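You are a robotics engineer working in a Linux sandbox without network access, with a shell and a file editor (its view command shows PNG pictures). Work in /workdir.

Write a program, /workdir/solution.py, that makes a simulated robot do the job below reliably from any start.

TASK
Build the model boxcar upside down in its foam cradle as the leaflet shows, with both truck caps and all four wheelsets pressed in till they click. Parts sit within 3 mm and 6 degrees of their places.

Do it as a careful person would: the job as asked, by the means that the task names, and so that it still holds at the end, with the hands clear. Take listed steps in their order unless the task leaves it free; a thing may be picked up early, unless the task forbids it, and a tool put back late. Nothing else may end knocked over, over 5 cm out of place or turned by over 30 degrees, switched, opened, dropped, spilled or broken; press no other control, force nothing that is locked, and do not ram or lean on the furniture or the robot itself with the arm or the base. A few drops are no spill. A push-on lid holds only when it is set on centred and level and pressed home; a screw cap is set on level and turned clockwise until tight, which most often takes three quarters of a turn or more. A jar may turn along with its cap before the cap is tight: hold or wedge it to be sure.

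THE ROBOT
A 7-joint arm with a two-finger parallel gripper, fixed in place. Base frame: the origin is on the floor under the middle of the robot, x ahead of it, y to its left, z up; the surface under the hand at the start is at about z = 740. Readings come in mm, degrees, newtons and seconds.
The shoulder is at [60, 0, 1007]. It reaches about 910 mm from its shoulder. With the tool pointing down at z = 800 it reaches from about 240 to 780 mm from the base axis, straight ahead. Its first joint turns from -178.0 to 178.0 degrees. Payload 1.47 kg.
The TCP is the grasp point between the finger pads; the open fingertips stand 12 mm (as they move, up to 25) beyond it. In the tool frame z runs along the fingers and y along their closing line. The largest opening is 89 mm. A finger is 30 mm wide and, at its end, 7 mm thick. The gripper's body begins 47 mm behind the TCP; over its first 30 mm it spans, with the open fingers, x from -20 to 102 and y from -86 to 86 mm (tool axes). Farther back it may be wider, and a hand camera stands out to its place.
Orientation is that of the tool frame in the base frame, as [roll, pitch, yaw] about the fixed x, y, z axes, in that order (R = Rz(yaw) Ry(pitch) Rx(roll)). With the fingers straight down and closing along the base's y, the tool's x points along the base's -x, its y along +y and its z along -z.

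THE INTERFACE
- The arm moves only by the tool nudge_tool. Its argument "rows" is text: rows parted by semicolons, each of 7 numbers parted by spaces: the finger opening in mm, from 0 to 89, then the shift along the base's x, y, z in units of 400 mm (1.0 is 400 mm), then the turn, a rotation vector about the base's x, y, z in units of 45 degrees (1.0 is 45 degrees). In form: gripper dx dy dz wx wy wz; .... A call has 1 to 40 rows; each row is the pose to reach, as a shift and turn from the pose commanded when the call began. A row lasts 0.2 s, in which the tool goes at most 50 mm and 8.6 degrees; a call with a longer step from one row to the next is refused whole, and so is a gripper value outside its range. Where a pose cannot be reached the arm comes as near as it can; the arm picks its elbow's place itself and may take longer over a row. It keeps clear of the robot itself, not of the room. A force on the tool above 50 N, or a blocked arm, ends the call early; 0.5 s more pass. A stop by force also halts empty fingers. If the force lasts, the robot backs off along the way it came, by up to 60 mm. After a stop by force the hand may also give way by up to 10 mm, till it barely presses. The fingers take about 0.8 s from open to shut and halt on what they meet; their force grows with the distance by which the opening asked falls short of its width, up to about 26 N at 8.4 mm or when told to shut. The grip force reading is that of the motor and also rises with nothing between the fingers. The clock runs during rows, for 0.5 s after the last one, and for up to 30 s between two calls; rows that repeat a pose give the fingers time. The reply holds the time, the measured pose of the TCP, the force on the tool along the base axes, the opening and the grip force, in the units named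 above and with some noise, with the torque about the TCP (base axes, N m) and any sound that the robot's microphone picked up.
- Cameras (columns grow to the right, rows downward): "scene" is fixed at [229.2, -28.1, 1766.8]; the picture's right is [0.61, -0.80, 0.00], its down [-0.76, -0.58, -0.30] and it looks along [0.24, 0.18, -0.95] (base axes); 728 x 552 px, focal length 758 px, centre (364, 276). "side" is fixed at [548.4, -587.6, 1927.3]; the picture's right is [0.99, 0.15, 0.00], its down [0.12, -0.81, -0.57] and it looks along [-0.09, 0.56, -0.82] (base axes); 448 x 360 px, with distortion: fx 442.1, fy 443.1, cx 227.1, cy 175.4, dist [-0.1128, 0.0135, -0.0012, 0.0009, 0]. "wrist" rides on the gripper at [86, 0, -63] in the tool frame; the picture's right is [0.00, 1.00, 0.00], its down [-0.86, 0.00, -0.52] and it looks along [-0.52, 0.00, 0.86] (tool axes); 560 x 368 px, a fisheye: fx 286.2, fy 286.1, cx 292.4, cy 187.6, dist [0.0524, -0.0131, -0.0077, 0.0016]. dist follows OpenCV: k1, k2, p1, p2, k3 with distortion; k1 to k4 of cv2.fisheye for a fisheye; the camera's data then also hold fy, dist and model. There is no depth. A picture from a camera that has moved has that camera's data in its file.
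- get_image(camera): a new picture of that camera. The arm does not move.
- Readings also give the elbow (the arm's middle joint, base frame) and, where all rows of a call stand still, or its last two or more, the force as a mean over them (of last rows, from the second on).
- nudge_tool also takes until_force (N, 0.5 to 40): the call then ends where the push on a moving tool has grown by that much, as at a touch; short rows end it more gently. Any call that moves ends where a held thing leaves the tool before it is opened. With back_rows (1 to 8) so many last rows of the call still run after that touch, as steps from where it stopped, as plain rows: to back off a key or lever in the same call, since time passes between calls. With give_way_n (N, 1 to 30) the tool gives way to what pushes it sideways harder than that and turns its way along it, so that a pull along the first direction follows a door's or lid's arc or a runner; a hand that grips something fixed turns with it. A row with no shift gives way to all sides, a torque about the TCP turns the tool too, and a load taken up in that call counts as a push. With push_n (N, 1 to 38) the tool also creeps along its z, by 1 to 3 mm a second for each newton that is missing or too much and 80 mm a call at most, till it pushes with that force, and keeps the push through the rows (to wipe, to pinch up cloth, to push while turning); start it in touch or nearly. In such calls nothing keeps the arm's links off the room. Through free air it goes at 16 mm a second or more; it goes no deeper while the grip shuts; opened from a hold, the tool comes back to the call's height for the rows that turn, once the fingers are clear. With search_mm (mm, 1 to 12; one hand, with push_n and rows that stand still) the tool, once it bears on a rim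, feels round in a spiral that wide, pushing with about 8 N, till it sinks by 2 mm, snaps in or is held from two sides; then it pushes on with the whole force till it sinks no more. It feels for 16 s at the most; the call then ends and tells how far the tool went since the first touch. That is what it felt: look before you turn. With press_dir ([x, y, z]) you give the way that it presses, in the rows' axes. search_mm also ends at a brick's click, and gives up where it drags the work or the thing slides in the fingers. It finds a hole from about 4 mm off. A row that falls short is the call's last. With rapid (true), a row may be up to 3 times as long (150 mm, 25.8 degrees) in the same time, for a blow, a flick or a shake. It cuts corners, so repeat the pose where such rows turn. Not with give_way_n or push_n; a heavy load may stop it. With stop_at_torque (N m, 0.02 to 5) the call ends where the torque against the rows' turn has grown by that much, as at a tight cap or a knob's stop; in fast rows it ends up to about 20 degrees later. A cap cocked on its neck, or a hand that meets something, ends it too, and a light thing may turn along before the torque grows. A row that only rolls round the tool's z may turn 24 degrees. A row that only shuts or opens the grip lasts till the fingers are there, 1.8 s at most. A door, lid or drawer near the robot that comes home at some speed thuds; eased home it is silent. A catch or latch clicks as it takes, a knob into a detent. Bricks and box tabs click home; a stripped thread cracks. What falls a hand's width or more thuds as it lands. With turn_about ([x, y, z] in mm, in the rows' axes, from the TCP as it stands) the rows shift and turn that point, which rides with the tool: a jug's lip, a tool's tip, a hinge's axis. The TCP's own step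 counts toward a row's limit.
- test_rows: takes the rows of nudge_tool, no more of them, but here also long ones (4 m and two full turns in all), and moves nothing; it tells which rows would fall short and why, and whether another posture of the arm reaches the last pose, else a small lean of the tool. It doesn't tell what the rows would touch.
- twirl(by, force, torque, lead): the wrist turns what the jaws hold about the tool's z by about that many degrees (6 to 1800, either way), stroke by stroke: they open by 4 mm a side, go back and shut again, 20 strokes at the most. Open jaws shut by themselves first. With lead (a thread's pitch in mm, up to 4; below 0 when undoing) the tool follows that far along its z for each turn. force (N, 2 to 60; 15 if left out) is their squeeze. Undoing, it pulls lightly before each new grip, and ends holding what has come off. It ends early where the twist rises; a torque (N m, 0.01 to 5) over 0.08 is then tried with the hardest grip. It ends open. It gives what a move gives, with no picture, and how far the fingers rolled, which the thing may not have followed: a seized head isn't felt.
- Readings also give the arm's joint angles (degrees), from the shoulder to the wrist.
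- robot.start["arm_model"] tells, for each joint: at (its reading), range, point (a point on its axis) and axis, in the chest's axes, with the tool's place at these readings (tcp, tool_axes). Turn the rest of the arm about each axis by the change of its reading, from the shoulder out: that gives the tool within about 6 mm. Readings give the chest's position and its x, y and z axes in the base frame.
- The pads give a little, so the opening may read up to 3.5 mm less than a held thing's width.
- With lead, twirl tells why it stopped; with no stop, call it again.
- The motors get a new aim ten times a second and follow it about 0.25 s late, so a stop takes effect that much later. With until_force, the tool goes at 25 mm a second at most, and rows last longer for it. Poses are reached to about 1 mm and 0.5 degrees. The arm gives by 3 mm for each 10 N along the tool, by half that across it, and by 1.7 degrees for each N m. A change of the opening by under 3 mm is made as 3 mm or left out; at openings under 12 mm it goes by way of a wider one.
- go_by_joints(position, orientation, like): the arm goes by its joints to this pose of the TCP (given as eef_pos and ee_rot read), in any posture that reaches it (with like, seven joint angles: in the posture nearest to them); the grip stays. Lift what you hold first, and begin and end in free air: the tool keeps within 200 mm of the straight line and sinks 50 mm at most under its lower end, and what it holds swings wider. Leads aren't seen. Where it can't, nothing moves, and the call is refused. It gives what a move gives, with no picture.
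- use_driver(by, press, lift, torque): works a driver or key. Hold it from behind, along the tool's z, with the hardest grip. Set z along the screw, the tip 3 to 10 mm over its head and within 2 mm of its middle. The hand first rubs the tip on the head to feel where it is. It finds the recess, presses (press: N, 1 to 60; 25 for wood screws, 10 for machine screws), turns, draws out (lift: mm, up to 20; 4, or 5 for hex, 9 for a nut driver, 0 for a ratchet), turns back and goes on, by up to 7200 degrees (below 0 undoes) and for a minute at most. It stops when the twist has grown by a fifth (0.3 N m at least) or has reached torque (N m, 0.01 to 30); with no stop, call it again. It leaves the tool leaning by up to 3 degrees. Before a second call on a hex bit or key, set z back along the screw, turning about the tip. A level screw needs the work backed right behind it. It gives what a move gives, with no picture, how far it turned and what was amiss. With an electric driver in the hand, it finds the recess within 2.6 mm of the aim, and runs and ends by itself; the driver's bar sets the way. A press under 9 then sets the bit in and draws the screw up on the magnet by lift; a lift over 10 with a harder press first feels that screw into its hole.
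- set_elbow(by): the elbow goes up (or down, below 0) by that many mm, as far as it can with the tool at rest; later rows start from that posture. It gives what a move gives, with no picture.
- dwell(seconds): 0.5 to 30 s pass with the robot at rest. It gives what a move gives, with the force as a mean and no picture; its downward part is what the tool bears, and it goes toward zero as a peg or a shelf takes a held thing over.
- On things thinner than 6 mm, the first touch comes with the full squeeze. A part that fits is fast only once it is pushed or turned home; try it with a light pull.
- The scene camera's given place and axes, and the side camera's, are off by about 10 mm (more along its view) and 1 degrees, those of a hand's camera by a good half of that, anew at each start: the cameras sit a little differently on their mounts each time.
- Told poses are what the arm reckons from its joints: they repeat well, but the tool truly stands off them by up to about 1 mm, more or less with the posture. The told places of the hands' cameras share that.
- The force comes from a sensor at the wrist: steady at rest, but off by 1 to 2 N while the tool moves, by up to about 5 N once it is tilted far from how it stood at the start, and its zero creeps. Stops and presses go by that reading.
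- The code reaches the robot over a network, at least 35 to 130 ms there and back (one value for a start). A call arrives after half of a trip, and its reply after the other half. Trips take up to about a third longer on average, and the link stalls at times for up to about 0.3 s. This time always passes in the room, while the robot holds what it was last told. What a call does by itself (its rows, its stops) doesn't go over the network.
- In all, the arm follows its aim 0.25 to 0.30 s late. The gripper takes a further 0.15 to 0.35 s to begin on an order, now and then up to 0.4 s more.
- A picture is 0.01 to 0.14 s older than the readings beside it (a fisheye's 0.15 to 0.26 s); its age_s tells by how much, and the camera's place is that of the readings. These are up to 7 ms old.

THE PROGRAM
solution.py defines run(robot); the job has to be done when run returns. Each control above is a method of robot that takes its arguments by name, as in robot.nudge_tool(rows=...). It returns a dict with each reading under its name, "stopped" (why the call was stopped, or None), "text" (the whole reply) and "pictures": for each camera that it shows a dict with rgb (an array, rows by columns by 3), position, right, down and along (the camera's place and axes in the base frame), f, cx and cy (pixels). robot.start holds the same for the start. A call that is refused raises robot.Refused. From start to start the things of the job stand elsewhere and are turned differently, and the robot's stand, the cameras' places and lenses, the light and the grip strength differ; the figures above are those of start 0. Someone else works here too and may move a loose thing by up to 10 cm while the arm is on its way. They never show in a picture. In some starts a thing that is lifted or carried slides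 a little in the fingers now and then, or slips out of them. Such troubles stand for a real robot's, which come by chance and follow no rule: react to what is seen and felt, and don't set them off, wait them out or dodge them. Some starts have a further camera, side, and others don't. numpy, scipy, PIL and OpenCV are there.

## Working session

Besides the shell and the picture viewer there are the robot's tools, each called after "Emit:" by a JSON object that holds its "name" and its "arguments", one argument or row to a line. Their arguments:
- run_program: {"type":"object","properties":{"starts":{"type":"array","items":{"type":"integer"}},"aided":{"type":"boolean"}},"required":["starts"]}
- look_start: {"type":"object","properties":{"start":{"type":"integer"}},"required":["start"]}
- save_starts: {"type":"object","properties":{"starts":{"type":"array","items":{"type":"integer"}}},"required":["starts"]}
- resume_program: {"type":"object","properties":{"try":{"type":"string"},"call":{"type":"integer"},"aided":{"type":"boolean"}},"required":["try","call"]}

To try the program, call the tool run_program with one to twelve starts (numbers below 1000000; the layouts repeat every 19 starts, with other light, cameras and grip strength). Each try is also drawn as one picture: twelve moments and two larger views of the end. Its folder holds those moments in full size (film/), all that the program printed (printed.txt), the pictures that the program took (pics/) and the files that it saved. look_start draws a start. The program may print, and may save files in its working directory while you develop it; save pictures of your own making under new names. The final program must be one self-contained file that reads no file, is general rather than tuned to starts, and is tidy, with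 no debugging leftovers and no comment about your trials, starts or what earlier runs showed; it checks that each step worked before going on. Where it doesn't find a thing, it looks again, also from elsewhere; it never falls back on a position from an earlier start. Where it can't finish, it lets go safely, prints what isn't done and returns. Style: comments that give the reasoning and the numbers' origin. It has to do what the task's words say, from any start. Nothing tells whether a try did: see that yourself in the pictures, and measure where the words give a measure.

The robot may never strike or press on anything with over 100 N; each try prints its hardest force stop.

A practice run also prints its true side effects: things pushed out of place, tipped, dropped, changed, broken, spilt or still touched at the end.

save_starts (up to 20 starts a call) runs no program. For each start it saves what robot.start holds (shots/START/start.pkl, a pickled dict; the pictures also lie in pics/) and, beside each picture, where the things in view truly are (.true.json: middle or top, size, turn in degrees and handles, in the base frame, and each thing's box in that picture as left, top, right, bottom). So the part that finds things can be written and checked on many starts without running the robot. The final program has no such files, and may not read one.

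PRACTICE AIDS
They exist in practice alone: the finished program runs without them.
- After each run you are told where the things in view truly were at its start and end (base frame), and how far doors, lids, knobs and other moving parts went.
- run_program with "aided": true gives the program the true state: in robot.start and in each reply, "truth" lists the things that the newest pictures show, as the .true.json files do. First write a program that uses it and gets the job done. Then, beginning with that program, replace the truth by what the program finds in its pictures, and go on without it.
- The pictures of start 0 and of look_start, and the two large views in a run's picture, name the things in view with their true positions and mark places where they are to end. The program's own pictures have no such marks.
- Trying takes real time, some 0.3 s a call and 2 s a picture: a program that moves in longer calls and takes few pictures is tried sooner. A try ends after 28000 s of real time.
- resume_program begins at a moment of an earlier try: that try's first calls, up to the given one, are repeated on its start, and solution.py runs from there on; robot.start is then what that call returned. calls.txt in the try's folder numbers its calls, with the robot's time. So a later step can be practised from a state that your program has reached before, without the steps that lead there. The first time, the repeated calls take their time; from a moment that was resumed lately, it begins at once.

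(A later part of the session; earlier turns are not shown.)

```bash
cd /workdir; cp solution.py v/dev_041.py; python strip.py solution.py; python -m py_compile solution.py; sed -n 1,330p solution.py
```

```text
2494 lines; leftovers []
long []
unused local _obstacles in suits
unused local _tool in suits
"""Builds the model boxcar upside down in its cradle, in the order of the leaflet.

The parts fit with about half a millimetre of play, and the cameras' told places are off by ten
times that. So the hand's camera is first calibrated on the body. Each part is then lined up in one
picture that shows both the part in the jaws and its seat, where the errors of camera and arm cancel.
Parts are lowered by touch and looked at once they are let go; caps and wheelsets are pressed till
their click is heard. A part that has slipped or been moved is searched for and taken again.
"""

import copy
import functools
import itertools
import re

import cv2
import numpy as np
from scipy.spatial import ConvexHull
from scipy.spatial.transform import Rotation


# ---------------------------------------------------------------- poses
# A pose is a 4 x 4 matrix, in mm. Angles are in degrees.

UP = np.array([0.0, 0.0, 1.0])


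def pose(place=(0, 0, 0), turn=None):
    T = np.eye(4)
    T[:3, 3] = place
    if turn is not None:
        T[:3, :3] = turn
    return T


def spin(axis, degrees):
    return Rotation.from_euler(axis, degrees, degrees=True).as_matrix()


def flat(x=0.0, y=0.0, z=0.0, yaw=0.0):
    return pose((x, y, z), spin("z", yaw))


def inv(T):
    return pose(-T[:3, :3].T @ T[:3, 3], T[:3, :3].T)


def apply(T, points):
    return np.asarray(points, float) @ T[:3, :3].T + T[:3, 3]


def shifted(T, by):
    return pose(T[:3, 3] + by, T[:3, :3])


def twist(six):
    """The pose for a shift and a rotation vector."""
    return pose(six[:3], Rotation.from_rotvec(six[3:], degrees=True).as_matrix())


def twists(sixes):
    T = np.tile(np.eye(4), (len(sixes), 1, 1))
    T[:, :3, :3], T[:, :3, 3] = Rotation.from_rotvec(sixes[:, 3:], degrees=True).as_matrix(), sixes[:, :3]
    return T


def untwist(T):
    return np.r_[T[:3, 3], Rotation.from_matrix(T[:3, :3]).as_rotvec(degrees=True)]


def yaw_of(T):
    return np.degrees(np.arctan2(T[1, 0], T[0, 0]))


def lean_of(T):
    """The angle between a pose's z axis and the vertical."""
    return np.degrees(np.arccos(np.clip(T[2, 2], -1, 1)))


def wrap(angle, period=360.0):
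    return (angle + period / 2) % period - period / 2


def norm(v):
    return np.linalg.norm(v, axis=-1)


def unit(v):
    return v / np.maximum(norm(v), 1e-9)[..., None]


def cross(a, b):
    return np.array([a[1] * b[2] - a[2] * b[1], a[2] * b[0] - a[0] * b[2], a[0] * b[1] - a[1] * b[0]])


def tipping(start, end, about=np.zeros(3)):
    """The least turn about a point that takes one direction to another."""
    axis = cross(start, end)
    turn = Rotation.from_rotvec(unit(axis) * np.arctan2(norm(axis), start @ end)).as_matrix()
    return pose(about - turn @ about, turn)


def downward(heading):
    """The tool's axes with the fingers straight down and the camera towards this heading."""
    return spin("z", heading) @ np.diag([1.0, -1.0, -1.0])


# ---------------------------------------------------------------- shapes

class Solid:
    """Outlines (the first is the outer one, the rest are holes), extruded along an axis.

    An outline is a circle (a, b, radius) or an anticlockwise list of corners, in the two
    other axes. With marked_ends, the ends count as edges also where they meet another solid.
    """

    SKIN = 0.04  # edge points stand off by this much, so that a solid doesn't hide its own edges

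    def __init__(self, outlines, axis, lo, hi, marked_ends=False):
        self.outlines, self.lo, self.hi = outlines, min(lo, hi), max(lo, hi)
        self.marked_ends = marked_ends
        self.axes = np.eye(3)[[k for k in range(3) if k != axis] + [axis]]
        loops = []
        for k, outline in enumerate(outlines):
            if np.ndim(outline) == 1:
                t = np.linspace(0, 2 * np.pi, 24, endpoint=False)
                radius = outline[2] / (np.cos(np.pi / 24) if k else 1)
                outline = np.c_[np.cos(t), np.sin(t)] * radius + outline[:2]
            loops.append(np.array(outline, float))
        self.tails = np.vstack(loops)
        self.sides = np.vstack([np.roll(loop, -1, 0) - loop for loop in loops])
        self.corners = np.array([np.r_[c, h] for c in loops[0] for h in (lo, hi)]) @ self.axes

    def covers(self, q):
        """Which plane points lie within the outlines (even-odd rule)."""
        t = (q[:, 1:] - self.tails[:, 1]) / np.where(self.sides[:, 1] == 0, 1e-12, self.sides[:, 1])
        crossed = (t >= 0) & (t < 1) & (q[:, :1] < self.tails[:, 0] + t * self.sides[:, 0])
        return crossed.sum(1) % 2 == 1

    def contains(self, points):
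        q = points @ self.axes.T
        return (q[:, 2] > self.lo) & (q[:, 2] < self.hi) & self.covers(q[:, :2] + 1e-7)

    def hides(self, points, eye):
        """For which points the line of sight from the eye passes through this solid."""
        p = points @ self.axes.T
        d = self.axes @ eye - p
        d[d == 0] = 1e-9
        t0 = (np.r_[self.tails.min(0), self.lo] - p) / d
        t1 = (np.r_[self.tails.max(0), self.hi] - p) / d
        enter = np.maximum(np.minimum(t0, t1).max(1), 0)
        leave = np.minimum(np.maximum(t0, t1).min(1), 1)
        hit = leave > enter
        if hit.any():
            q = (p + d * enter[:, None])[hit, :2] + 1e-7
            run = (d * (leave - enter)[:, None])[hit, :2]
            gap = self.tails - q[:, None]
            det = run[:, :1] * self.sides[:, 1] - run[:, 1:] * self.sides[:, 0]
            det[det == 0] = 1e-12
            s = (gap[..., 0] * self.sides[:, 1] - gap[..., 1] * self.sides[:, 0]) / det
            t = (gap[..., 0] * run[:, 1:] - gap[..., 1] * run[:, :1]) / det
            cuts = ((s > 0) & (s < 1) & (t >= 0) & (t <= 1)).any(1)
            hit[hit] = cuts | self.covers(q + run / 2)
        return hit

    def heights(self, spacing):
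        n = max(1, int((self.hi - self.lo) / spacing + 0.37))
        return self.lo + (self.hi - self.lo) * (np.arange(n) + 0.5) / n

    def walls(self, spacing):
        """Points all over the faces that run along the axis."""
        ring = np.vstack([tail + np.outer(np.arange(0, 1, spacing / norm(side)), side)
                          for tail, side in zip(self.tails, self.sides)])
        heights = np.linspace(self.lo, self.hi, 2 + int((self.hi - self.lo) / spacing))
        return np.array([np.r_[q, h] for q in ring for h in heights]) @ self.axes

    def edges(self, spacing):
        """Rows of (point, direction, normal of one face, normal of the other) along the edges."""
        rows = []
        for k, outline in enumerate(self.outlines):
            sign = -1 if k else 1
            if np.ndim(outline) == 1:
                n = max(16, int(2 * np.pi * outline[2] / spacing))
                t = (np.arange(n) + 0.5) * 2 * np.pi / n
                rim = [(outline[:2] + outline[2] * o, sign * o) for o in np.c_[np.cos(t), np.sin(t)]]
            else:
                corners = np.array(outline, float)
                sides = np.roll(corners, -1, 0) - corners
                outs = sign * unit(sides[:, ::-1] * [1, -1])
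                rim = []
                for corner, side, out, before in zip(corners, sides, outs, np.roll(outs, 1, 0)):
                    n = int(norm(side) / spacing + 0.37)
                    rim += [(corner + side * (i + 0.5) / n, out) for i in range(n)]
                    if before @ side < -0.3 * norm(side):
                        rows += [(np.r_[corner, h], UP, np.r_[before, 0], np.r_[out, 0])
                                 for h in self.heights(spacing)]
            for (q, out), (h, way) in itertools.product(rim, ((self.lo, -1), (self.hi, 1))):
                if self.marked_ends:
                    h -= way * 3 * self.SKIN
                rows.append((np.r_[q, h], np.r_[-out[1], out[0], 0], np.r_[out, 0], way * UP))
        return np.array(rows) @ self.axes

    def flanks(self, eye, spacing):
        """Rows as from edges, along the two lines where a round solid turns away from the eye."""
        outline = self.outlines[0]
        if np.ndim(outline) != 1:
            return np.zeros((0, 4, 3))
        to_eye = (self.axes @ eye)[:2] - outline[:2]
        if norm(to_eye) < 1.5 * outline[2]:
            return np.zeros((0, 4, 3))
        rows = []
        for way in (-1, 1):
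            t = np.arctan2(to_eye[1], to_eye[0]) + way * np.arccos(outline[2] / norm(to_eye))
            out, round_ = np.array([np.cos(t), np.sin(t), 0]), np.array([-np.sin(t), np.cos(t), 0])
            rows += [(np.r_[outline[:2], h] + outline[2] * out, UP, out + 0.1 * round_, out - 0.1 * round_)
                     for h in self.heights(spacing)]
        return np.array(rows) @ self.axes


def box(x0, x1, y0, y1, z0, z1):
    (x0, x1), (y0, y1) = sorted((x0, x1)), sorted((y0, y1))
    return Solid([[(x0, y0), (x1, y0), (x1, y1), (x0, y1)]], 2, z0, z1)


def oblong(x, y):
    return [(-x, -y), (x, -y), (x, y), (-x, y)]


class Shape:
    """A rigid thing made of solids. The blanks only hide things: they have no edges to be matched."""

    def __init__(self, solids, spacing=1.2, blanks=()):
        self.solids, self.spacing, self.blanks = solids, spacing, list(blanks)
        self.corners = np.vstack([s.corners for s in solids + self.blanks])
        kept = [np.zeros((0, 4, 3))]
        for solid in solids:
            rows = solid.edges(spacing)
            seam = np.zeros(len(rows), bool)
            for other, (a, b) in itertools.product(solids + self.blanks, ((2, 3), (3, 2))):
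                if other is not solid:
                    seam |= other.contains(rows[:, 0] + Solid.SKIN * (2 * rows[:, a] - rows[:, b]))
            kept.append(rows[~seam])
        self.rows = np.vstack(kept)

    def hides(self, points, eye):
        hidden = np.zeros(len(points), bool)
        for solid in self.solids + self.blanks:
            hidden |= solid.hides(points, eye)
        return hidden

    def seen_edges(self, eye):
        """The edge rows in sight of the eye, and which of them are outline rather than crease."""
        rows = np.vstack([self.rows] + [s.flanks(eye, self.spacing) for s in self.solids])
        facing = np.einsum("nkj,nj->nk", rows[:, 2:], eye - rows[:, 0]) > 0
        seen = facing.any(1)
        seen[seen] = ~self.hides(rows[seen, 0] + Solid.SKIN * (rows[seen, 2] + rows[seen, 3]), eye)
        return rows[seen], ~facing[seen].all(1)


# ---------------------------------------------------------------- the kit
# All sizes are in mm and were measured by fitting these shapes to close-up pictures. A part's
# frame has z up as the part is to be fitted, with the origin on its underside (a wheelset: its axle).

POST, PIN = 80.0, 30.0      # the tall posts and the short pins, from the body's middle
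POST_HEIGHT = 19.0
BODY_HEIGHT = 64.0          # the body's upper face over the table
PLATE, RING, BOLSTER = 3.7, 3.3, 5.0  # thicknesses of what is stacked on a post
SLOT, AXLE = 18.0, 11.0     # a seated axle, in its truck's frame
SIDES = (-1, 1)
RANDOM = np.random.default_rng(0)


def mirrored(half):
    return half + [(-a, b) for a, b in half[::-1]]


BODY = Shape([box(-114, 114, -28, 28, -36, 0)]
             + [Solid([(s * POST, 0, 3.5)], 2, 0, POST_HEIGHT - 0.4) for s in SIDES]
             + [Solid([(s * PIN, 0, 2.5)], 2, 0, 5) for s in SIDES],
             spacing=1.5, blanks=[box(-122, 122, -36, 36, -BODY_HEIGHT, -35.99)])

SIDE_FRAME = mirrored([(12.2, 0), (25, 5), (24.5, 16), (21.2, 16), (20.1, 14.4), (20.1, 9.7),
                       (16.1, 9.7), (16.1, 14.4), (15, 16)])

KNUCKLE = [(34.4, -6), (41.5, -6), (41.5, -3.7), (39.2, -3.7), (39.2, 2.1), (43.3, 2.1), (43.3, -1.9),
           (46, -1.9), (46, 6), (34.4, 6)]


class Grip:
    """A place on a part where the pads can take it: the hand's turns there, and the part's width.

    The fingertips go down to the point's z, or to the floor at the lowest; the faces reach up to top.
    An exact grip allows of no tilt and no shift.
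    """

    def __init__(self, point, floor, top, width, turns=(0, 180), exact=False):
        self.point, self.floor, self.top, self.width = np.array(point, float), floor, top, width
        self.turns, self.exact = turns, exact


class Kind:
    """A kind of part: how many there are, its shape, its period of symmetry about z, its grips.

    It is fitted with the first of these grips. The rolls are the turns about y that leave it as it was.
    """

    def __init__(self, name, count, shape, period, grips, rolls=(0,)):
        self.name, self.count, self.shape, self.period, self.grips = name, count, shape, period, grips
        self.low, self.high = shape.corners.min(0), shape.corners.max(0)
        self.middle = (self.low + self.high) / 2
        self.rolls = np.array([pose(self.middle, spin("y", roll)) @ pose(-self.middle) for roll in rolls])

    def bulk(self):
        return np.prod((self.high - self.low)[:2])

    def righted(self, T):
        """Of the poses that look the same as this one, the most upright."""
        return min(T @ self.rolls, key=lean_of)

    def grounded(self, T, level):
        """This pose, raised or lowered till the part touches a floor at that level."""
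        return shifted(T, (level - apply(T, self.shape.corners)[:, 2].min()) * UP)

    def skin(self):
        return np.vstack([solid.walls(1.5) for solid in self.shape.solids])

    def hull(self):
        """The centre of mass, and the normals of the convex hull's faces over their distances from it."""
        points = RANDOM.uniform(self.low, self.high, (20000, 3))
```

Emit:
{"name": "run_program", "arguments": {
  "starts": [400,401,402,403,404,405,406,407,408,409,410,411]
}}

```text
start 400: the program ran to its end; ended at 916 s after 505 calls; force stops 0; side effects: none; picture: runs/042_start400/film.png
truly, at the start (base frame, mm): steel weight middle [318.0, 576.0, 744.0], turned -127.0 degrees; underframe middle [291.0, 287.0, 746.0], turned 162.0 degrees; knuckle coupler middle [69.0, 479.0, 745.0], turned 9.0 degrees; truck frame middle [567.0, 172.0, 748.0], turned 101.0 degrees; knuckle coupler middle [193.0, 568.0, 745.0], turned 155.0 degrees; truck frame middle [431.0, 74.0, 748.0], turned 124.0 degrees; truck cap middle [84.0, 424.0, 745.0], turned -176.0 degrees; wheelset middle [380.0, 136.0, 750.0], turned 16.0 degrees; wheelset middle [543.0, -9.0, 750.0], turned 58.0 degrees; truck cap middle [116.0, 626.0, 745.0], turned -66.0 degrees; wheelset middle [620.0, 54.0, 750.0], turned -150.0 degrees; wheelset middle [517.0, 222.0, 750.0], turned 131.0 degrees; boxcar leaflet middle [542.0, 414.0, 885.0], turned -45.0 degrees; boxcar body middle [389.0, 375.0, 785.0], turned -45.0 degrees
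truly, at the end (base frame, mm): steel weight middle [390.0, 376.0, 808.0], turned -45.0 degrees; underframe middle [389.0, 376.0, 810.0], turned 135.0 degrees; knuckle coupler middle [319.0, 445.0, 813.0], turned 135.0 degrees; truck frame middle [333.0, 432.0, 819.0], turned 135.0 degrees; knuckle coupler middle [459.0, 306.0, 813.0], turned -44.0 degrees; truck frame middle [446.0, 319.0, 819.0], turned 136.0 degrees; truck cap middle [333.0, 432.0, 822.0], turned 155.0 degrees; wheelset middle [320.0, 445.0, 822.0], turned 135.0 degrees; wheelset middle [345.0, 419.0, 822.0], turned 134.0 degrees; truck cap middle [446.0, 319.0, 822.0], turned -111.0 degrees; wheelset middle [459.0, 307.0, 822.0], turned -44.0 degrees; wheelset middle [433.0, 332.0, 822.0], turned 137.0 degrees; boxcar body middle [389.0, 376.0, 785.0], turned -45.0 degrees; boxcar leaflet middle [542.0, 414.0, 885.0], turned -45.0 degrees; wheelset holder middle [488.0, 120.0, 743.0], turned -45.0 degrees
The boxcar is built.

start 401: the program ran to its end; ended at 878 s after 480 calls; force stops 0; side effects: none; picture: runs/042_start401/film.png
truly, at the start (base frame, mm): steel weight middle [343.0, 503.0, 744.0], turned 165.0 degrees; underframe middle [276.0, 288.0, 746.0], turned -50.0 degrees; knuckle coupler middle [270.0, 466.0, 745.0], turned -154.0 degrees; truck frame middle [762.0, 106.0, 748.0], turned 103.0 degrees; knuckle coupler middle [171.0, 419.0, 745.0], turned -136.0 degrees; truck frame middle [748.0, -17.0, 748.0], turned 86.0 degrees; truck cap middle [183.0, 284.0, 745.0], turned 168.0 degrees; wheelset middle [508.0, 19.0, 752.0], turned 90.0 degrees; wheelset middle [454.0, 60.0, 750.0], turned -149.0 degrees; truck cap middle [128.0, 358.0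, 745.0], turned -30.0 degrees; wheelset middle [514.0, -56.0, 752.0], turned -31.0 degrees; wheelset middle [601.0, 17.0, 750.0], turned -169.0 degrees; boxcar leaflet middle [574.0, 306.0, 885.0], turned -47.0 degrees; boxcar body middle [460.0, 233.0, 785.0], turned -45.0 degrees
truly, at the end (base frame, mm): steel weight middle [461.0, 234.0, 808.0], turned 135.0 degrees; underframe middle [460.0, 234.0, 810.0], turned -45.0 degrees; knuckle coupler middle [530.0, 164.0, 813.0], turned -45.0 degrees; truck frame middle [517.0, 177.0, 819.0], turned 135.0 degrees; knuckle coupler middle [391.0, 303.0, 813.0], turned 135.0 degrees; truck frame middle [404.0, 290.0, 819.0], turned 136.0 degrees; truck cap middle [404.0, 290.0, 822.0], turned 142.0 degrees; wheelset middle [417.0, 278.0, 822.0], turned 136.0 degrees; wheelset middle [391.0, 303.0, 822.0], turned -44.0 degrees; truck cap middle [517.0, 177.0, 822.0], turned -86.0 degrees; wheelset middle [504.0, 190.0, 822.0], turned 135.0 degrees; wheelset middle [529.0, 165.0, 822.0], turned 135.0 degrees; boxcar leaflet middle [574.0, 306.0, 885.0], turned -47.0 degrees; boxcar body middle [461.0, 234.0, 785.0], turned -45.0 degrees; wheelset holder middle [570.0, -51.0, 743.0], turned -47.0 degrees
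The boxcar is built.

start 402: the program ran to its end; ended at 1025 s after 559 calls; force stops 0; side effects: none; picture: runs/042_start402/film.png
truly, at the start (base frame, mm): steel weight middle [416.0, 544.0, 744.0], turned -109.0 degrees; underframe middle [422.0, 193.0, 746.0], turned 138.0 degrees; knuckle coupler middle [317.0, 438.0, 745.0], turned 170.0 degrees; truck frame middle [557.0, 177.0, 748.0], turned 132.0 degrees; knuckle coupler middle [434.0, 295.0, 745.0], turned 97.0 degrees; truck frame middle [739.0, 75.0, 748.0], turned -105.0 degrees; truck cap middle [194.0, 471.0, 745.0], turned 114.0 degrees; wheelset middle [655.0, -80.0, 750.0], turned 140.0 degrees; wheelset middle [786.0, 197.0, 750.0], turned -39.0 degrees; truck cap middle [392.0, 455.0, 745.0], turned -31.0 degrees; wheelset middle [745.0, -36.0, 750.0], turned 68.0 degrees; wheelset middle [880.0, 111.0, 750.0], turned 32.0 degrees; boxcar body middle [530.0, 304.0, 785.0], turned -45.0 degrees; boxcar leaflet middle [627.0, 396.0, 885.0], turned -45.0 degrees
truly, at the end (base frame, mm): steel weight middle [531.0, 304.0, 808.0], turned -45.0 degrees; underframe middle [531.0, 304.0, 810.0], turned 135.0 degrees; knuckle coupler middle [462.0, 374.0, 813.0], turned 135.0 degrees; truck frame middle [587.0, 248.0, 819.0], turned 136.0 degrees; knuckle coupler middle [601.0, 235.0, 813.0], turned -45.0 degrees; truck frame middle [475.0, 361.0, 819.0], turned -45.0 degrees; truck cap middle [588.0, 248.0, 822.0], turned 113.0 degrees; wheelset middle [487.0, 348.0, 822.0], turned -46.0 degrees; wheelset middle [575.0, 261.0, 822.0], turned -44.0 degrees; truck cap middle [475.0, 361.0, 822.0], turned -51.0 degrees; wheelset middle [462.0, 374.0, 822.0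], turned 135.0 degrees; wheelset middle [600.0, 236.0, 822.0], turned 136.0 degrees; boxcar leaflet middle [627.0, 396.0, 885.0], turned -45.0 degrees; boxcar body middle [531.0, 305.0, 785.0], turned -45.0 degrees; wheelset holder middle [629.0, 50.0, 743.0], turned -45.0 degrees
The boxcar is built.

start 403: the program ran to its end; ended at 824 s after 442 calls; force stops 0; side effects: none; picture: runs/042_start403/film.png
truly, at the start (base frame, mm): steel weight middle [240.0, 423.0, 744.0], turned -42.0 degrees; underframe middle [375.0, 251.0, 746.0], turned -52.0 degrees; knuckle coupler middle [347.0, 184.0, 745.0], turned 148.0 degrees; truck frame middle [759.0, -90.0, 748.0], turned 43.0 degrees; knuckle coupler middle [362.0, 391.0, 745.0], turned 115.0 degrees; truck frame middle [547.0, -43.0, 748.0], turned -149.0 degrees; truck cap middle [282.0, 462.0, 745.0], turned -96.0 degrees; wheelset middle [509.0, 98.0, 750.0], turned 77.0 degrees; wheelset middle [485.0, 31.0, 750.0], turned 77.0 degrees; truck cap middle [374.0, 487.0, 745.0], turned -47.0 degrees; wheelset middle [716.0, -155.0, 750.0], turned 125.0 degrees; wheelset middle [789.0, 121.0, 750.0], turned -173.0 degrees; boxcar body middle [530.0, 233.0, 785.0], turned -45.0 degrees; boxcar leaflet middle [630.0, 334.0, 885.0], turned -45.0 degrees
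truly, at the end (base frame, mm): steel weight middle [532.0, 234.0, 808.0], turned -45.0 degrees; underframe middle [531.0, 234.0, 810.0], turned -45.0 degrees; knuckle coupler middle [462.0, 304.0, 813.0], turned 135.0 degrees; truck frame middle [588.0, 177.0, 819.0], turned 135.0 degrees; knuckle coupler middle [601.0, 164.0, 813.0], turned -45.0 degrees; truck frame middle [475.0, 291.0, 819.0], turned -44.0 degrees; truck cap middle [588.0, 177.0, 822.0], turned -168.0 degrees; wheelset middle [575.0, 190.0, 822.0], turned 135.0 degrees; wheelset middle [488.0, 278.0, 822.0], turned 136.0 degrees; truck cap middle [475.0, 290.0, 822.0], turned -68.0 degrees; wheelset middle [462.0, 303.0, 822.0], turned 136.0 degrees; wheelset middle [601.0, 165.0, 822.0], turned 135.0 degrees; boxcar leaflet middle [630.0, 334.0, 885.0], turned -45.0 degrees; boxcar body middle [531.0, 234.0, 785.0], turned -45.0 degrees; wheelset holder middle [629.0, -21.0, 743.0], turned -45.0 degrees
The boxcar is built.

start 404: the program ran to its end; ended at 825 s after 460 calls; force stops 0; side effects: none; picture: runs/042_start404/film.png
truly, at the start (base frame, mm): steel weight middle [597.0, 409.0, 744.0], turned -87.0 degrees; underframe middle [372.0, 210.0, 746.0], turned 78.0 degrees; knuckle coupler middle [425.0, 54.0, 745.0], turned 131.0 degrees; truck frame middle [635.0, -291.0, 748.0], turned 101.0 degrees; knuckle coupler middle [457.0, 135.0, 745.0], turned -121.0 degrees; truck frame middle [534.0, -162.0, 748.0], turned 113.0 degrees; truck cap middle [419.0, 368.0, 745.0], turned -22.0 degrees; wheelset middle [421.0, -154.0, 752.0], turned -102.0 degrees; wheelset middle [368.0, -64.0, 750.0], turned 39.0 degrees; truck cap middle [405.0, 430.0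, 745.0], turned 174.0 degrees; wheelset middle [519.0, -283.0, 750.0], turned 98.0 degrees; wheelset middle [668.0, -201.0, 750.0], turned 44.0 degrees; coach bolt middle [455.0, 713.0, 1109.0], turned -63.0 degrees; hinge middle [645.0, 635.0, 1101.0], turned -82.0 degrees
truly, at the end (base frame, mm): steel weight middle [541.0, 90.0, 808.0], turned -91.0 degrees; underframe middle [540.0, 90.0, 810.0], turned 90.0 degrees; knuckle coupler middle [541.0, -9.0, 813.0], turned -90.0 degrees; truck frame middle [541.0, 10.0, 819.0], turned 90.0 degrees; knuckle coupler middle [541.0, 189.0, 813.0], turned 90.0 degrees; truck frame middle [540.0, 170.0, 819.0], turned 89.0 degrees; truck cap middle [540.0, 170.0, 822.0], turned -53.0 degrees; wheelset middle [540.0, 188.0, 822.0], turned -90.0 degrees; wheelset middle [540.0, 152.0, 822.0], turned 89.0 degrees; truck cap middle [541.0, 10.0, 822.0], turned 159.0 degrees; wheelset middle [541.0, 28.0, 822.0], turned 90.0 degrees; wheelset middle [541.0, -8.0, 822.0], turned 90.0 degrees; boxcar leaflet middle [664.0, 62.0, 885.0], turned -89.0 degrees; boxcar body middle [541.0, 90.0, 785.0], turned -90.0 degrees; wheelset holder middle [438.0, -157.0, 743.0], turned -89.0 degrees
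The boxcar is built.

start 405: the program ran to its end; ended at 831 s after 443 calls; force stops 0; side effects: none; picture: runs/042_start405/film.png
truly, at the start (base frame, mm): steel weight middle [296.0, 554.0, 744.0], turned -89.0 degrees; underframe middle [274.0, 225.0, 746.0], turned 136.0 degrees; knuckle coupler middle [322.0, 262.0, 745.0], turned -51.0 degrees; truck frame middle [697.0, -10.0, 748.0], turned -45.0 degrees; knuckle coupler middle [235.0, 422.0, 745.0], turned -156.0 degrees; truck frame middle [556.0, 138.0, 748.0], turned 168.0 degrees; truck cap middle [154.0, 474.0, 745.0], turned -157.0 degrees; wheelset middle [686.0, 107.0, 750.0], turned 0.0 degrees; wheelset middle [595.0, -19.0, 750.0], turned 111.0 degrees; truck cap middle [386.0, 61.0, 745.0], turned 55.0 degrees; wheelset middle [482.0, -40.0, 750.0], turned 107.0 degrees; wheelset middle [416.0, 118.0, 752.0], turned -129.0 degrees; boxcar leaflet middle [516.0, 368.0, 885.0], turned -44.0 degrees; boxcar body middle [424.0, 269.0, 785.0], turned -45.0 degrees; wheelset holder middle [477.0, 65.0, 743.0], turned -45.0 degrees
truly, at the end (base frame, mm): steel weight middle [425.0, 270.0, 808.0], turned 135.0 degrees; underframe middle [425.0, 270.0, 810.0], turned 135.0 degrees; knuckle coupler middle [495.0, 200.0, 813.0], turned -45.0 degrees; truck frame middle [481.0, 213.0, 819.0], turned 136.0 degrees; knuckle coupler middle [355.0, 339.0, 813.0], turned 134.0 degrees; truck frame middle [368.0, 326.0, 819.0], turned -46.0 degrees; truck cap middle [481.0, 213.0, 822.0], turned 130.0 degrees; wheelset middle [468.0, 225.0, 822.0], turned -44.0 degrees; wheelset middle [381.0, 313.0, 822.0], turned 134.0 degrees; truck cap middle [368.0, 326.0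, 822.0], turned 84.0 degrees; wheelset middle [355.0, 339.0, 822.0], turned 134.0 degrees; wheelset middle [494.0, 200.0, 822.0], turned -44.0 degrees; boxcar leaflet middle [516.0, 368.0, 885.0], turned -44.0 degrees; boxcar body middle [425.0, 270.0, 785.0], turned -45.0 degrees; wheelset holder middle [476.0, 66.0, 743.0], turned -45.0 degrees
The boxcar is built.

start 406: the program ran to its end; ended at 834 s after 451 calls; force stops 0; side effects: none; picture: runs/042_start406/film.png
truly, at the start (base frame, mm): steel weight middle [320.0, 397.0, 744.0], turned 142.0 degrees; underframe middle [438.0, 110.0, 746.0], turned 138.0 degrees; knuckle coupler middle [318.0, 226.0, 745.0], turned 26.0 degrees; truck frame middle [643.0, 10.0, 748.0], turned 59.0 degrees; knuckle coupler middle [282.0, 310.0, 745.0], turned -57.0 degrees; truck frame middle [867.0, 38.0, 748.0], turned 157.0 degrees; truck cap middle [231.0, 198.0, 745.0], turned -161.0 degrees; wheelset middle [431.0, 10.0, 750.0], turned 96.0 degrees; wheelset middle [726.0, -44.0, 750.0], turned -101.0 degrees; truck cap middle [393.0, 324.0, 745.0], turned -1.0 degrees; wheelset middle [763.0, -4.0, 750.0], turned 31.0 degrees; wheelset middle [585.0, -150.0, 750.0], turned -136.0 degrees; boxcar body middle [530.0, 163.0, 785.0], turned -45.0 degrees; boxcar leaflet middle [611.0, 263.0, 885.0], turned -44.0 degrees; wheelset holder middle [629.0, -92.0, 743.0], turned -45.0 degrees
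truly, at the end (base frame, mm): steel weight middle [531.0, 164.0, 808.0], turned 135.0 degrees; underframe middle [531.0, 163.0, 810.0], turned 135.0 degrees; knuckle coupler middle [601.0, 93.0, 813.0], turned -44.0 degrees; truck frame middle [475.0, 220.0, 819.0], turned 134.0 degrees; knuckle coupler middle [462.0, 233.0, 813.0], turned 135.0 degrees; truck frame middle [588.0, 107.0, 819.0], turned 137.0 degrees; truck cap middle [475.0, 220.0, 822.0], turned -168.0 degrees; wheelset middle [488.0, 207.0, 822.0], turned 134.0 degrees; wheelset middle [575.0, 119.0, 822.0], turned -43.0 degrees; truck cap middle [588.0, 106.0, 822.0], turned 55.0 degrees; wheelset middle [601.0, 94.0, 822.0], turned -43.0 degrees; wheelset middle [463.0, 232.0, 822.0], turned -46.0 degrees; boxcar leaflet middle [611.0, 263.0, 885.0], turned -44.0 degrees; boxcar body middle [531.0, 163.0, 785.0], turned -45.0 degrees; wheelset holder middle [629.0, -92.0, 743.0], turned -45.0 degrees
The boxcar is built.

start 407: the program ran to its end; ended at 1002 s after 501 calls; force stops 0; side effects: none; picture: runs/042_start407/film.png
truly, at the start (base frame, mm): steel weight middle [297.0, 341.0, 744.0], turned -129.0 degrees; underframe middle [326.0, 132.0, 746.0], turned -34.0 degrees; knuckle coupler middle [186.0, 295.0, 745.0], turned 41.0 degrees; truck frame middle [603.0, 83.0, 748.0], turned -61.0 degrees; knuckle coupler middle [361.0, 346.0, 745.0], turned -132.0 degrees; truck frame middle [757.0, 146.0, 748.0], turned -142.0 degrees; truck cap middle [453.0, 137.0, 745.0], turned 109.0 degrees; wheelset middle [626.0, -151.0, 750.0], turned 58.0 degrees; wheelset middle [498.0, 94.0, 750.0], turned -70.0 degrees; truck cap middle [168.0, 344.0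, 745.0], turned -175.0 degrees; wheelset middle [723.0, -12.0, 750.0], turned -89.0 degrees; wheelset middle [675.0, -15.0, 751.0], turned 68.0 degrees; boxcar body middle [460.0, 233.0, 785.0], turned -45.0 degrees; wheelset holder middle [559.0, -21.0, 743.0], turned -45.0 degrees; boxcar leaflet middle [526.0, 358.0, 885.0], turned -44.0 degrees
truly, at the end (base frame, mm): steel weight middle [459.0, 233.0, 808.0], turned -45.0 degrees; underframe middle [459.0, 233.0, 810.0], turned -45.0 degrees; knuckle coupler middle [390.0, 303.0, 813.0], turned 135.0 degrees; truck frame middle [603.0, 83.0, 748.0], turned -61.0 degrees; knuckle coupler middle [368.0, 397.0, 745.0], turned 136.0 degrees; truck frame middle [757.0, 146.0, 748.0], turned -142.0 degrees; truck cap middle [453.0, 137.0, 745.0], turned 109.0 degrees; wheelset middle [626.0, -151.0, 750.0], turned 58.0 degrees; wheelset middle [498.0, 94.0, 750.0], turned -70.0 degrees; truck cap middle [168.0, 344.0, 745.0], turned -175.0 degrees; wheelset middle [723.0, -12.0, 750.0], turned -89.0 degrees; wheelset middle [675.0, -15.0, 751.0], turned 68.0 degrees; boxcar body middle [459.0, 233.0, 785.0], turned -45.0 degrees; boxcar leaflet middle [526.0, 358.0, 885.0], turned -44.0 degrees; wheelset holder middle [559.0, -21.0, 743.0], turned -45.0 degrees
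Stopped: the coupler at the right end would not go home.
Not done: coupler at the right end, truck frame at the left end, truck frame at the right end, truck cap at the left end, truck cap at the right end, wheelset at the left end, wheelset at the left end, wheelset at the right end, wheelset at the right end.

start 408: the program ran to its end; ended at 948 s after 520 calls; force stops 0; side effects: none; picture: runs/042_start408/film.png
truly, at the start (base frame, mm): steel weight middle [215.0, 385.0, 744.0], turned 35.0 degrees; underframe middle [351.0, 184.0, 746.0], turned -46.0 degrees; knuckle coupler middle [295.0, 339.0, 745.0], turned 67.0 degrees; truck frame middle [475.0, 50.0, 748.0], turned 149.0 degrees; knuckle coupler middle [247.0, 497.0, 745.0], turned 60.0 degrees; truck frame middle [709.0, 16.0, 748.0], turned -18.0 degrees; truck cap middle [341.0, 598.0, 745.0], turned 36.0 degrees; wheelset middle [601.0, 153.0, 750.0], turned 27.0 degrees; wheelset middle [768.0, 214.0, 750.0], turned -90.0 degrees; truck cap middle [187.0, 580.0, 745.0], turned -123.0 degrees; wheelset middle [455.0, 170.0, 752.0], turned -163.0 degrees; wheelset middle [559.0, -37.0, 750.0], turned 42.0 degrees; hinge middle [148.0, 764.0, 1101.0], turned -37.0 degrees
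truly, at the end (base frame, mm): steel weight middle [461.0, 305.0, 808.0], turned 135.0 degrees; underframe middle [460.0, 305.0, 810.0], turned -45.0 degrees; knuckle coupler middle [391.0, 374.0, 813.0], turned 135.0 degrees; truck frame middle [404.0, 361.0, 819.0], turned -46.0 degrees; knuckle coupler middle [530.0, 235.0, 813.0], turned -45.0 degrees; truck frame middle [517.0, 248.0, 819.0], turned 135.0 degrees; truck cap middle [404.0, 361.0, 822.0], turned 8.0 degrees; wheelset middle [391.0, 374.0, 822.0], turned 135.0 degrees; wheelset middle [530.0, 236.0, 822.0], turned -45.0 degrees; truck cap middle [517.0, 248.0, 822.0], turned -171.0 degrees; wheelset middle [504.0, 261.0, 822.0], turned 135.0 degrees; wheelset middle [416.0, 348.0, 822.0], turned 134.0 degrees; boxcar leaflet middle [554.0, 398.0, 885.0], turned -44.0 degrees; boxcar body middle [460.0, 305.0, 785.0], turned -45.0 degrees; wheelset holder middle [518.0, 119.0, 743.0], turned -45.0 degrees
The boxcar is built.

start 409: the program ran to its end; ended at 886 s after 471 calls; force stops 0; side effects: none; picture: runs/042_start409/film.png
truly, at the start (base frame, mm): steel weight middle [317.0, 541.0, 744.0], turned -171.0 degrees; underframe middle [476.0, 372.0, 746.0], turned -45.0 degrees; knuckle coupler middle [453.0, 552.0, 745.0], turned 127.0 degrees; truck frame middle [658.0, 62.0, 748.0], turned 33.0 degrees; knuckle coupler middle [380.0, 360.0, 745.0], turned -46.0 degrees; truck frame middle [772.0, -23.0, 748.0], turned -164.0 degrees; truck cap middle [367.0, 467.0, 745.0], turned 110.0 degrees; wheelset middle [868.0, 158.0, 750.0], turned 114.0 degrees; wheelset middle [752.0, 249.0, 750.0], turned -85.0 degrees; truck cap middle [438.0, 335.0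, 745.0], turned -36.0 degrees; wheelset middle [757.0, 163.0, 750.0], turned 175.0 degrees; wheelset middle [599.0, 230.0, 750.0], turned -160.0 degrees; wheelset holder middle [700.0, 120.0, 743.0], turned -45.0 degrees; boxcar body middle [601.0, 375.0, 785.0], turned -45.0 degrees
truly, at the end (base frame, mm): steel weight middle [602.0, 375.0, 808.0], turned 135.0 degrees; underframe middle [602.0, 376.0, 810.0], turned -45.0 degrees; knuckle coupler middle [672.0, 306.0, 813.0], turned -44.0 degrees; truck frame middle [545.0, 432.0, 819.0], turned 135.0 degrees; knuckle coupler middle [532.0, 445.0, 813.0], turned 134.0 degrees; truck frame middle [658.0, 319.0, 819.0], turned 136.0 degrees; truck cap middle [545.0, 432.0, 822.0], turned 87.0 degrees; wheelset middle [671.0, 306.0, 822.0], turned 135.0 degrees; wheelset middle [645.0, 331.0, 822.0], turned -44.0 degrees; truck cap middle [658.0, 319.0, 822.0], turned -44.0 degrees; wheelset middle [533.0, 445.0, 822.0], turned -44.0 degrees; wheelset middle [558.0, 419.0, 822.0], turned -45.0 degrees; boxcar leaflet middle [701.0, 475.0, 885.0], turned -45.0 degrees; boxcar body middle [602.0, 375.0, 785.0], turned -45.0 degrees; wheelset holder middle [700.0, 120.0, 743.0], turned -45.0 degrees
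The boxcar is built.

start 410: the program ran to its end; ended at 926 s after 490 calls; force stops 0; side effects: none; picture: runs/042_start410/film.png
truly, at the start (base frame, mm): steel weight middle [415.0, 292.0, 744.0], turned 129.0 degrees; underframe middle [529.0, 123.0, 746.0], turned 160.0 degrees; knuckle coupler middle [432.0, 521.0, 745.0], turned -2.0 degrees; truck frame middle [729.0, 89.0, 748.0], turned -3.0 degrees; knuckle coupler middle [416.0, 437.0, 745.0], turned -151.0 degrees; truck frame middle [843.0, 101.0, 748.0], turned 72.0 degrees; truck cap middle [346.0, 443.0, 745.0], turned 143.0 degrees; wheelset middle [684.0, -72.0, 751.0], turned -12.0 degrees; wheelset middle [904.0, -3.0, 750.0], turned -46.0 degrees; truck cap middle [282.0, 316.0, 745.0], turned -163.0 degrees; wheelset middle [598.0, -25.0, 750.0], turned -6.0 degrees; wheelset middle [779.0, -145.0, 750.0], turned -39.0 degrees; wheelset holder middle [703.0, -14.0, 743.0], turned -42.0 degrees; boxcar body middle [601.0, 233.0, 785.0], turned -45.0 degrees
truly, at the end (base frame, mm): steel weight middle [602.0, 234.0, 808.0], turned 135.0 degrees; underframe middle [602.0, 233.0, 810.0], turned 135.0 degrees; knuckle coupler middle [532.0, 303.0, 813.0], turned 135.0 degrees; truck frame middle [545.0, 290.0, 819.0], turned 135.0 degrees; knuckle coupler middle [672.0, 164.0, 813.0], turned -45.0 degrees; truck frame middle [658.0, 177.0, 819.0], turned 134.0 degrees; truck cap middle [659.0, 177.0, 822.0], turned 104.0 degrees; wheelset middle [557.0, 277.0, 822.0], turned 135.0 degrees; wheelset middle [671.0, 164.0, 822.0], turned 134.0 degrees; truck cap middle [545.0, 290.0, 822.0], turned 176.0 degrees; wheelset middle [532.0, 303.0, 822.0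], turned 135.0 degrees; wheelset middle [645.0, 190.0, 822.0], turned -45.0 degrees; boxcar leaflet middle [701.0, 334.0, 885.0], turned -45.0 degrees; boxcar body middle [602.0, 234.0, 785.0], turned -45.0 degrees; wheelset holder middle [703.0, -14.0, 743.0], turned -42.0 degrees
The boxcar is built.

start 411: the program ran to its end; ended at 1570 s after 857 calls; force stops 0; side effects: none; picture: runs/042_start411/film.png
truly, at the start (base frame, mm): steel weight middle [417.0, 11.0, 744.0], turned -123.0 degrees; underframe middle [353.0, -168.0, 746.0], turned -92.0 degrees; knuckle coupler middle [312.0, -2.0, 745.0], turned -37.0 degrees; truck frame middle [457.0, -396.0, 748.0], turned 81.0 degrees; knuckle coupler middle [259.0, -61.0, 745.0], turned -90.0 degrees; truck frame middle [438.0, -497.0, 748.0], turned 27.0 degrees; truck cap middle [540.0, 67.0, 745.0], turned -95.0 degrees; wheelset middle [339.0, -339.0, 750.0], turned 92.0 degrees; wheelset middle [560.0, -524.0, 750.0], turned -45.0 degrees; truck cap middle [345.0, 146.0, 745.0], turned 165.0 degrees; wheelset middle [281.0, -212.0, 750.0], turned -74.0 degrees; wheelset middle [286.0, -594.0, 750.0], turned 102.0 degrees; hinge middle [545.0, 336.0, 1101.0], turned -82.0 degrees; coach bolt middle [355.0, 414.0, 1109.0], turned -63.0 degrees
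truly, at the end (base frame, mm): steel weight middle [441.0, -210.0, 808.0], turned -90.0 degrees; underframe middle [441.0, -210.0, 810.0], turned -90.0 degrees; knuckle coupler middle [441.0, -111.0, 813.0], turned 89.0 degrees; truck frame middle [441.0, -290.0, 819.0], turned 90.0 degrees; knuckle coupler middle [441.0, -309.0, 813.0], turned -90.0 degrees; truck frame middle [441.0, -130.0, 819.0], turned 92.0 degrees; truck cap middle [441.0, -130.0, 822.0], turned -141.0 degrees; wheelset middle [441.0, -112.0, 822.0], turned 92.0 degrees; wheelset middle [441.0, -308.0, 822.0], turned -90.0 degrees; truck cap middle [441.0, -290.0, 822.0], turned 77.0 degrees; wheelset middle [442.0, -148.0, 822.0], turned 92.0 degrees; wheelset middle [441.0, -272.0, 822.0], turned 90.0 degrees; boxcar leaflet middle [582.0, -210.0, 885.0], turned -90.0 degrees; boxcar body middle [441.0, -210.0, 785.0], turned -90.0 degrees; wheelset holder middle [330.0, -460.0, 743.0], turned -90.0 degrees
The boxcar is built.
```

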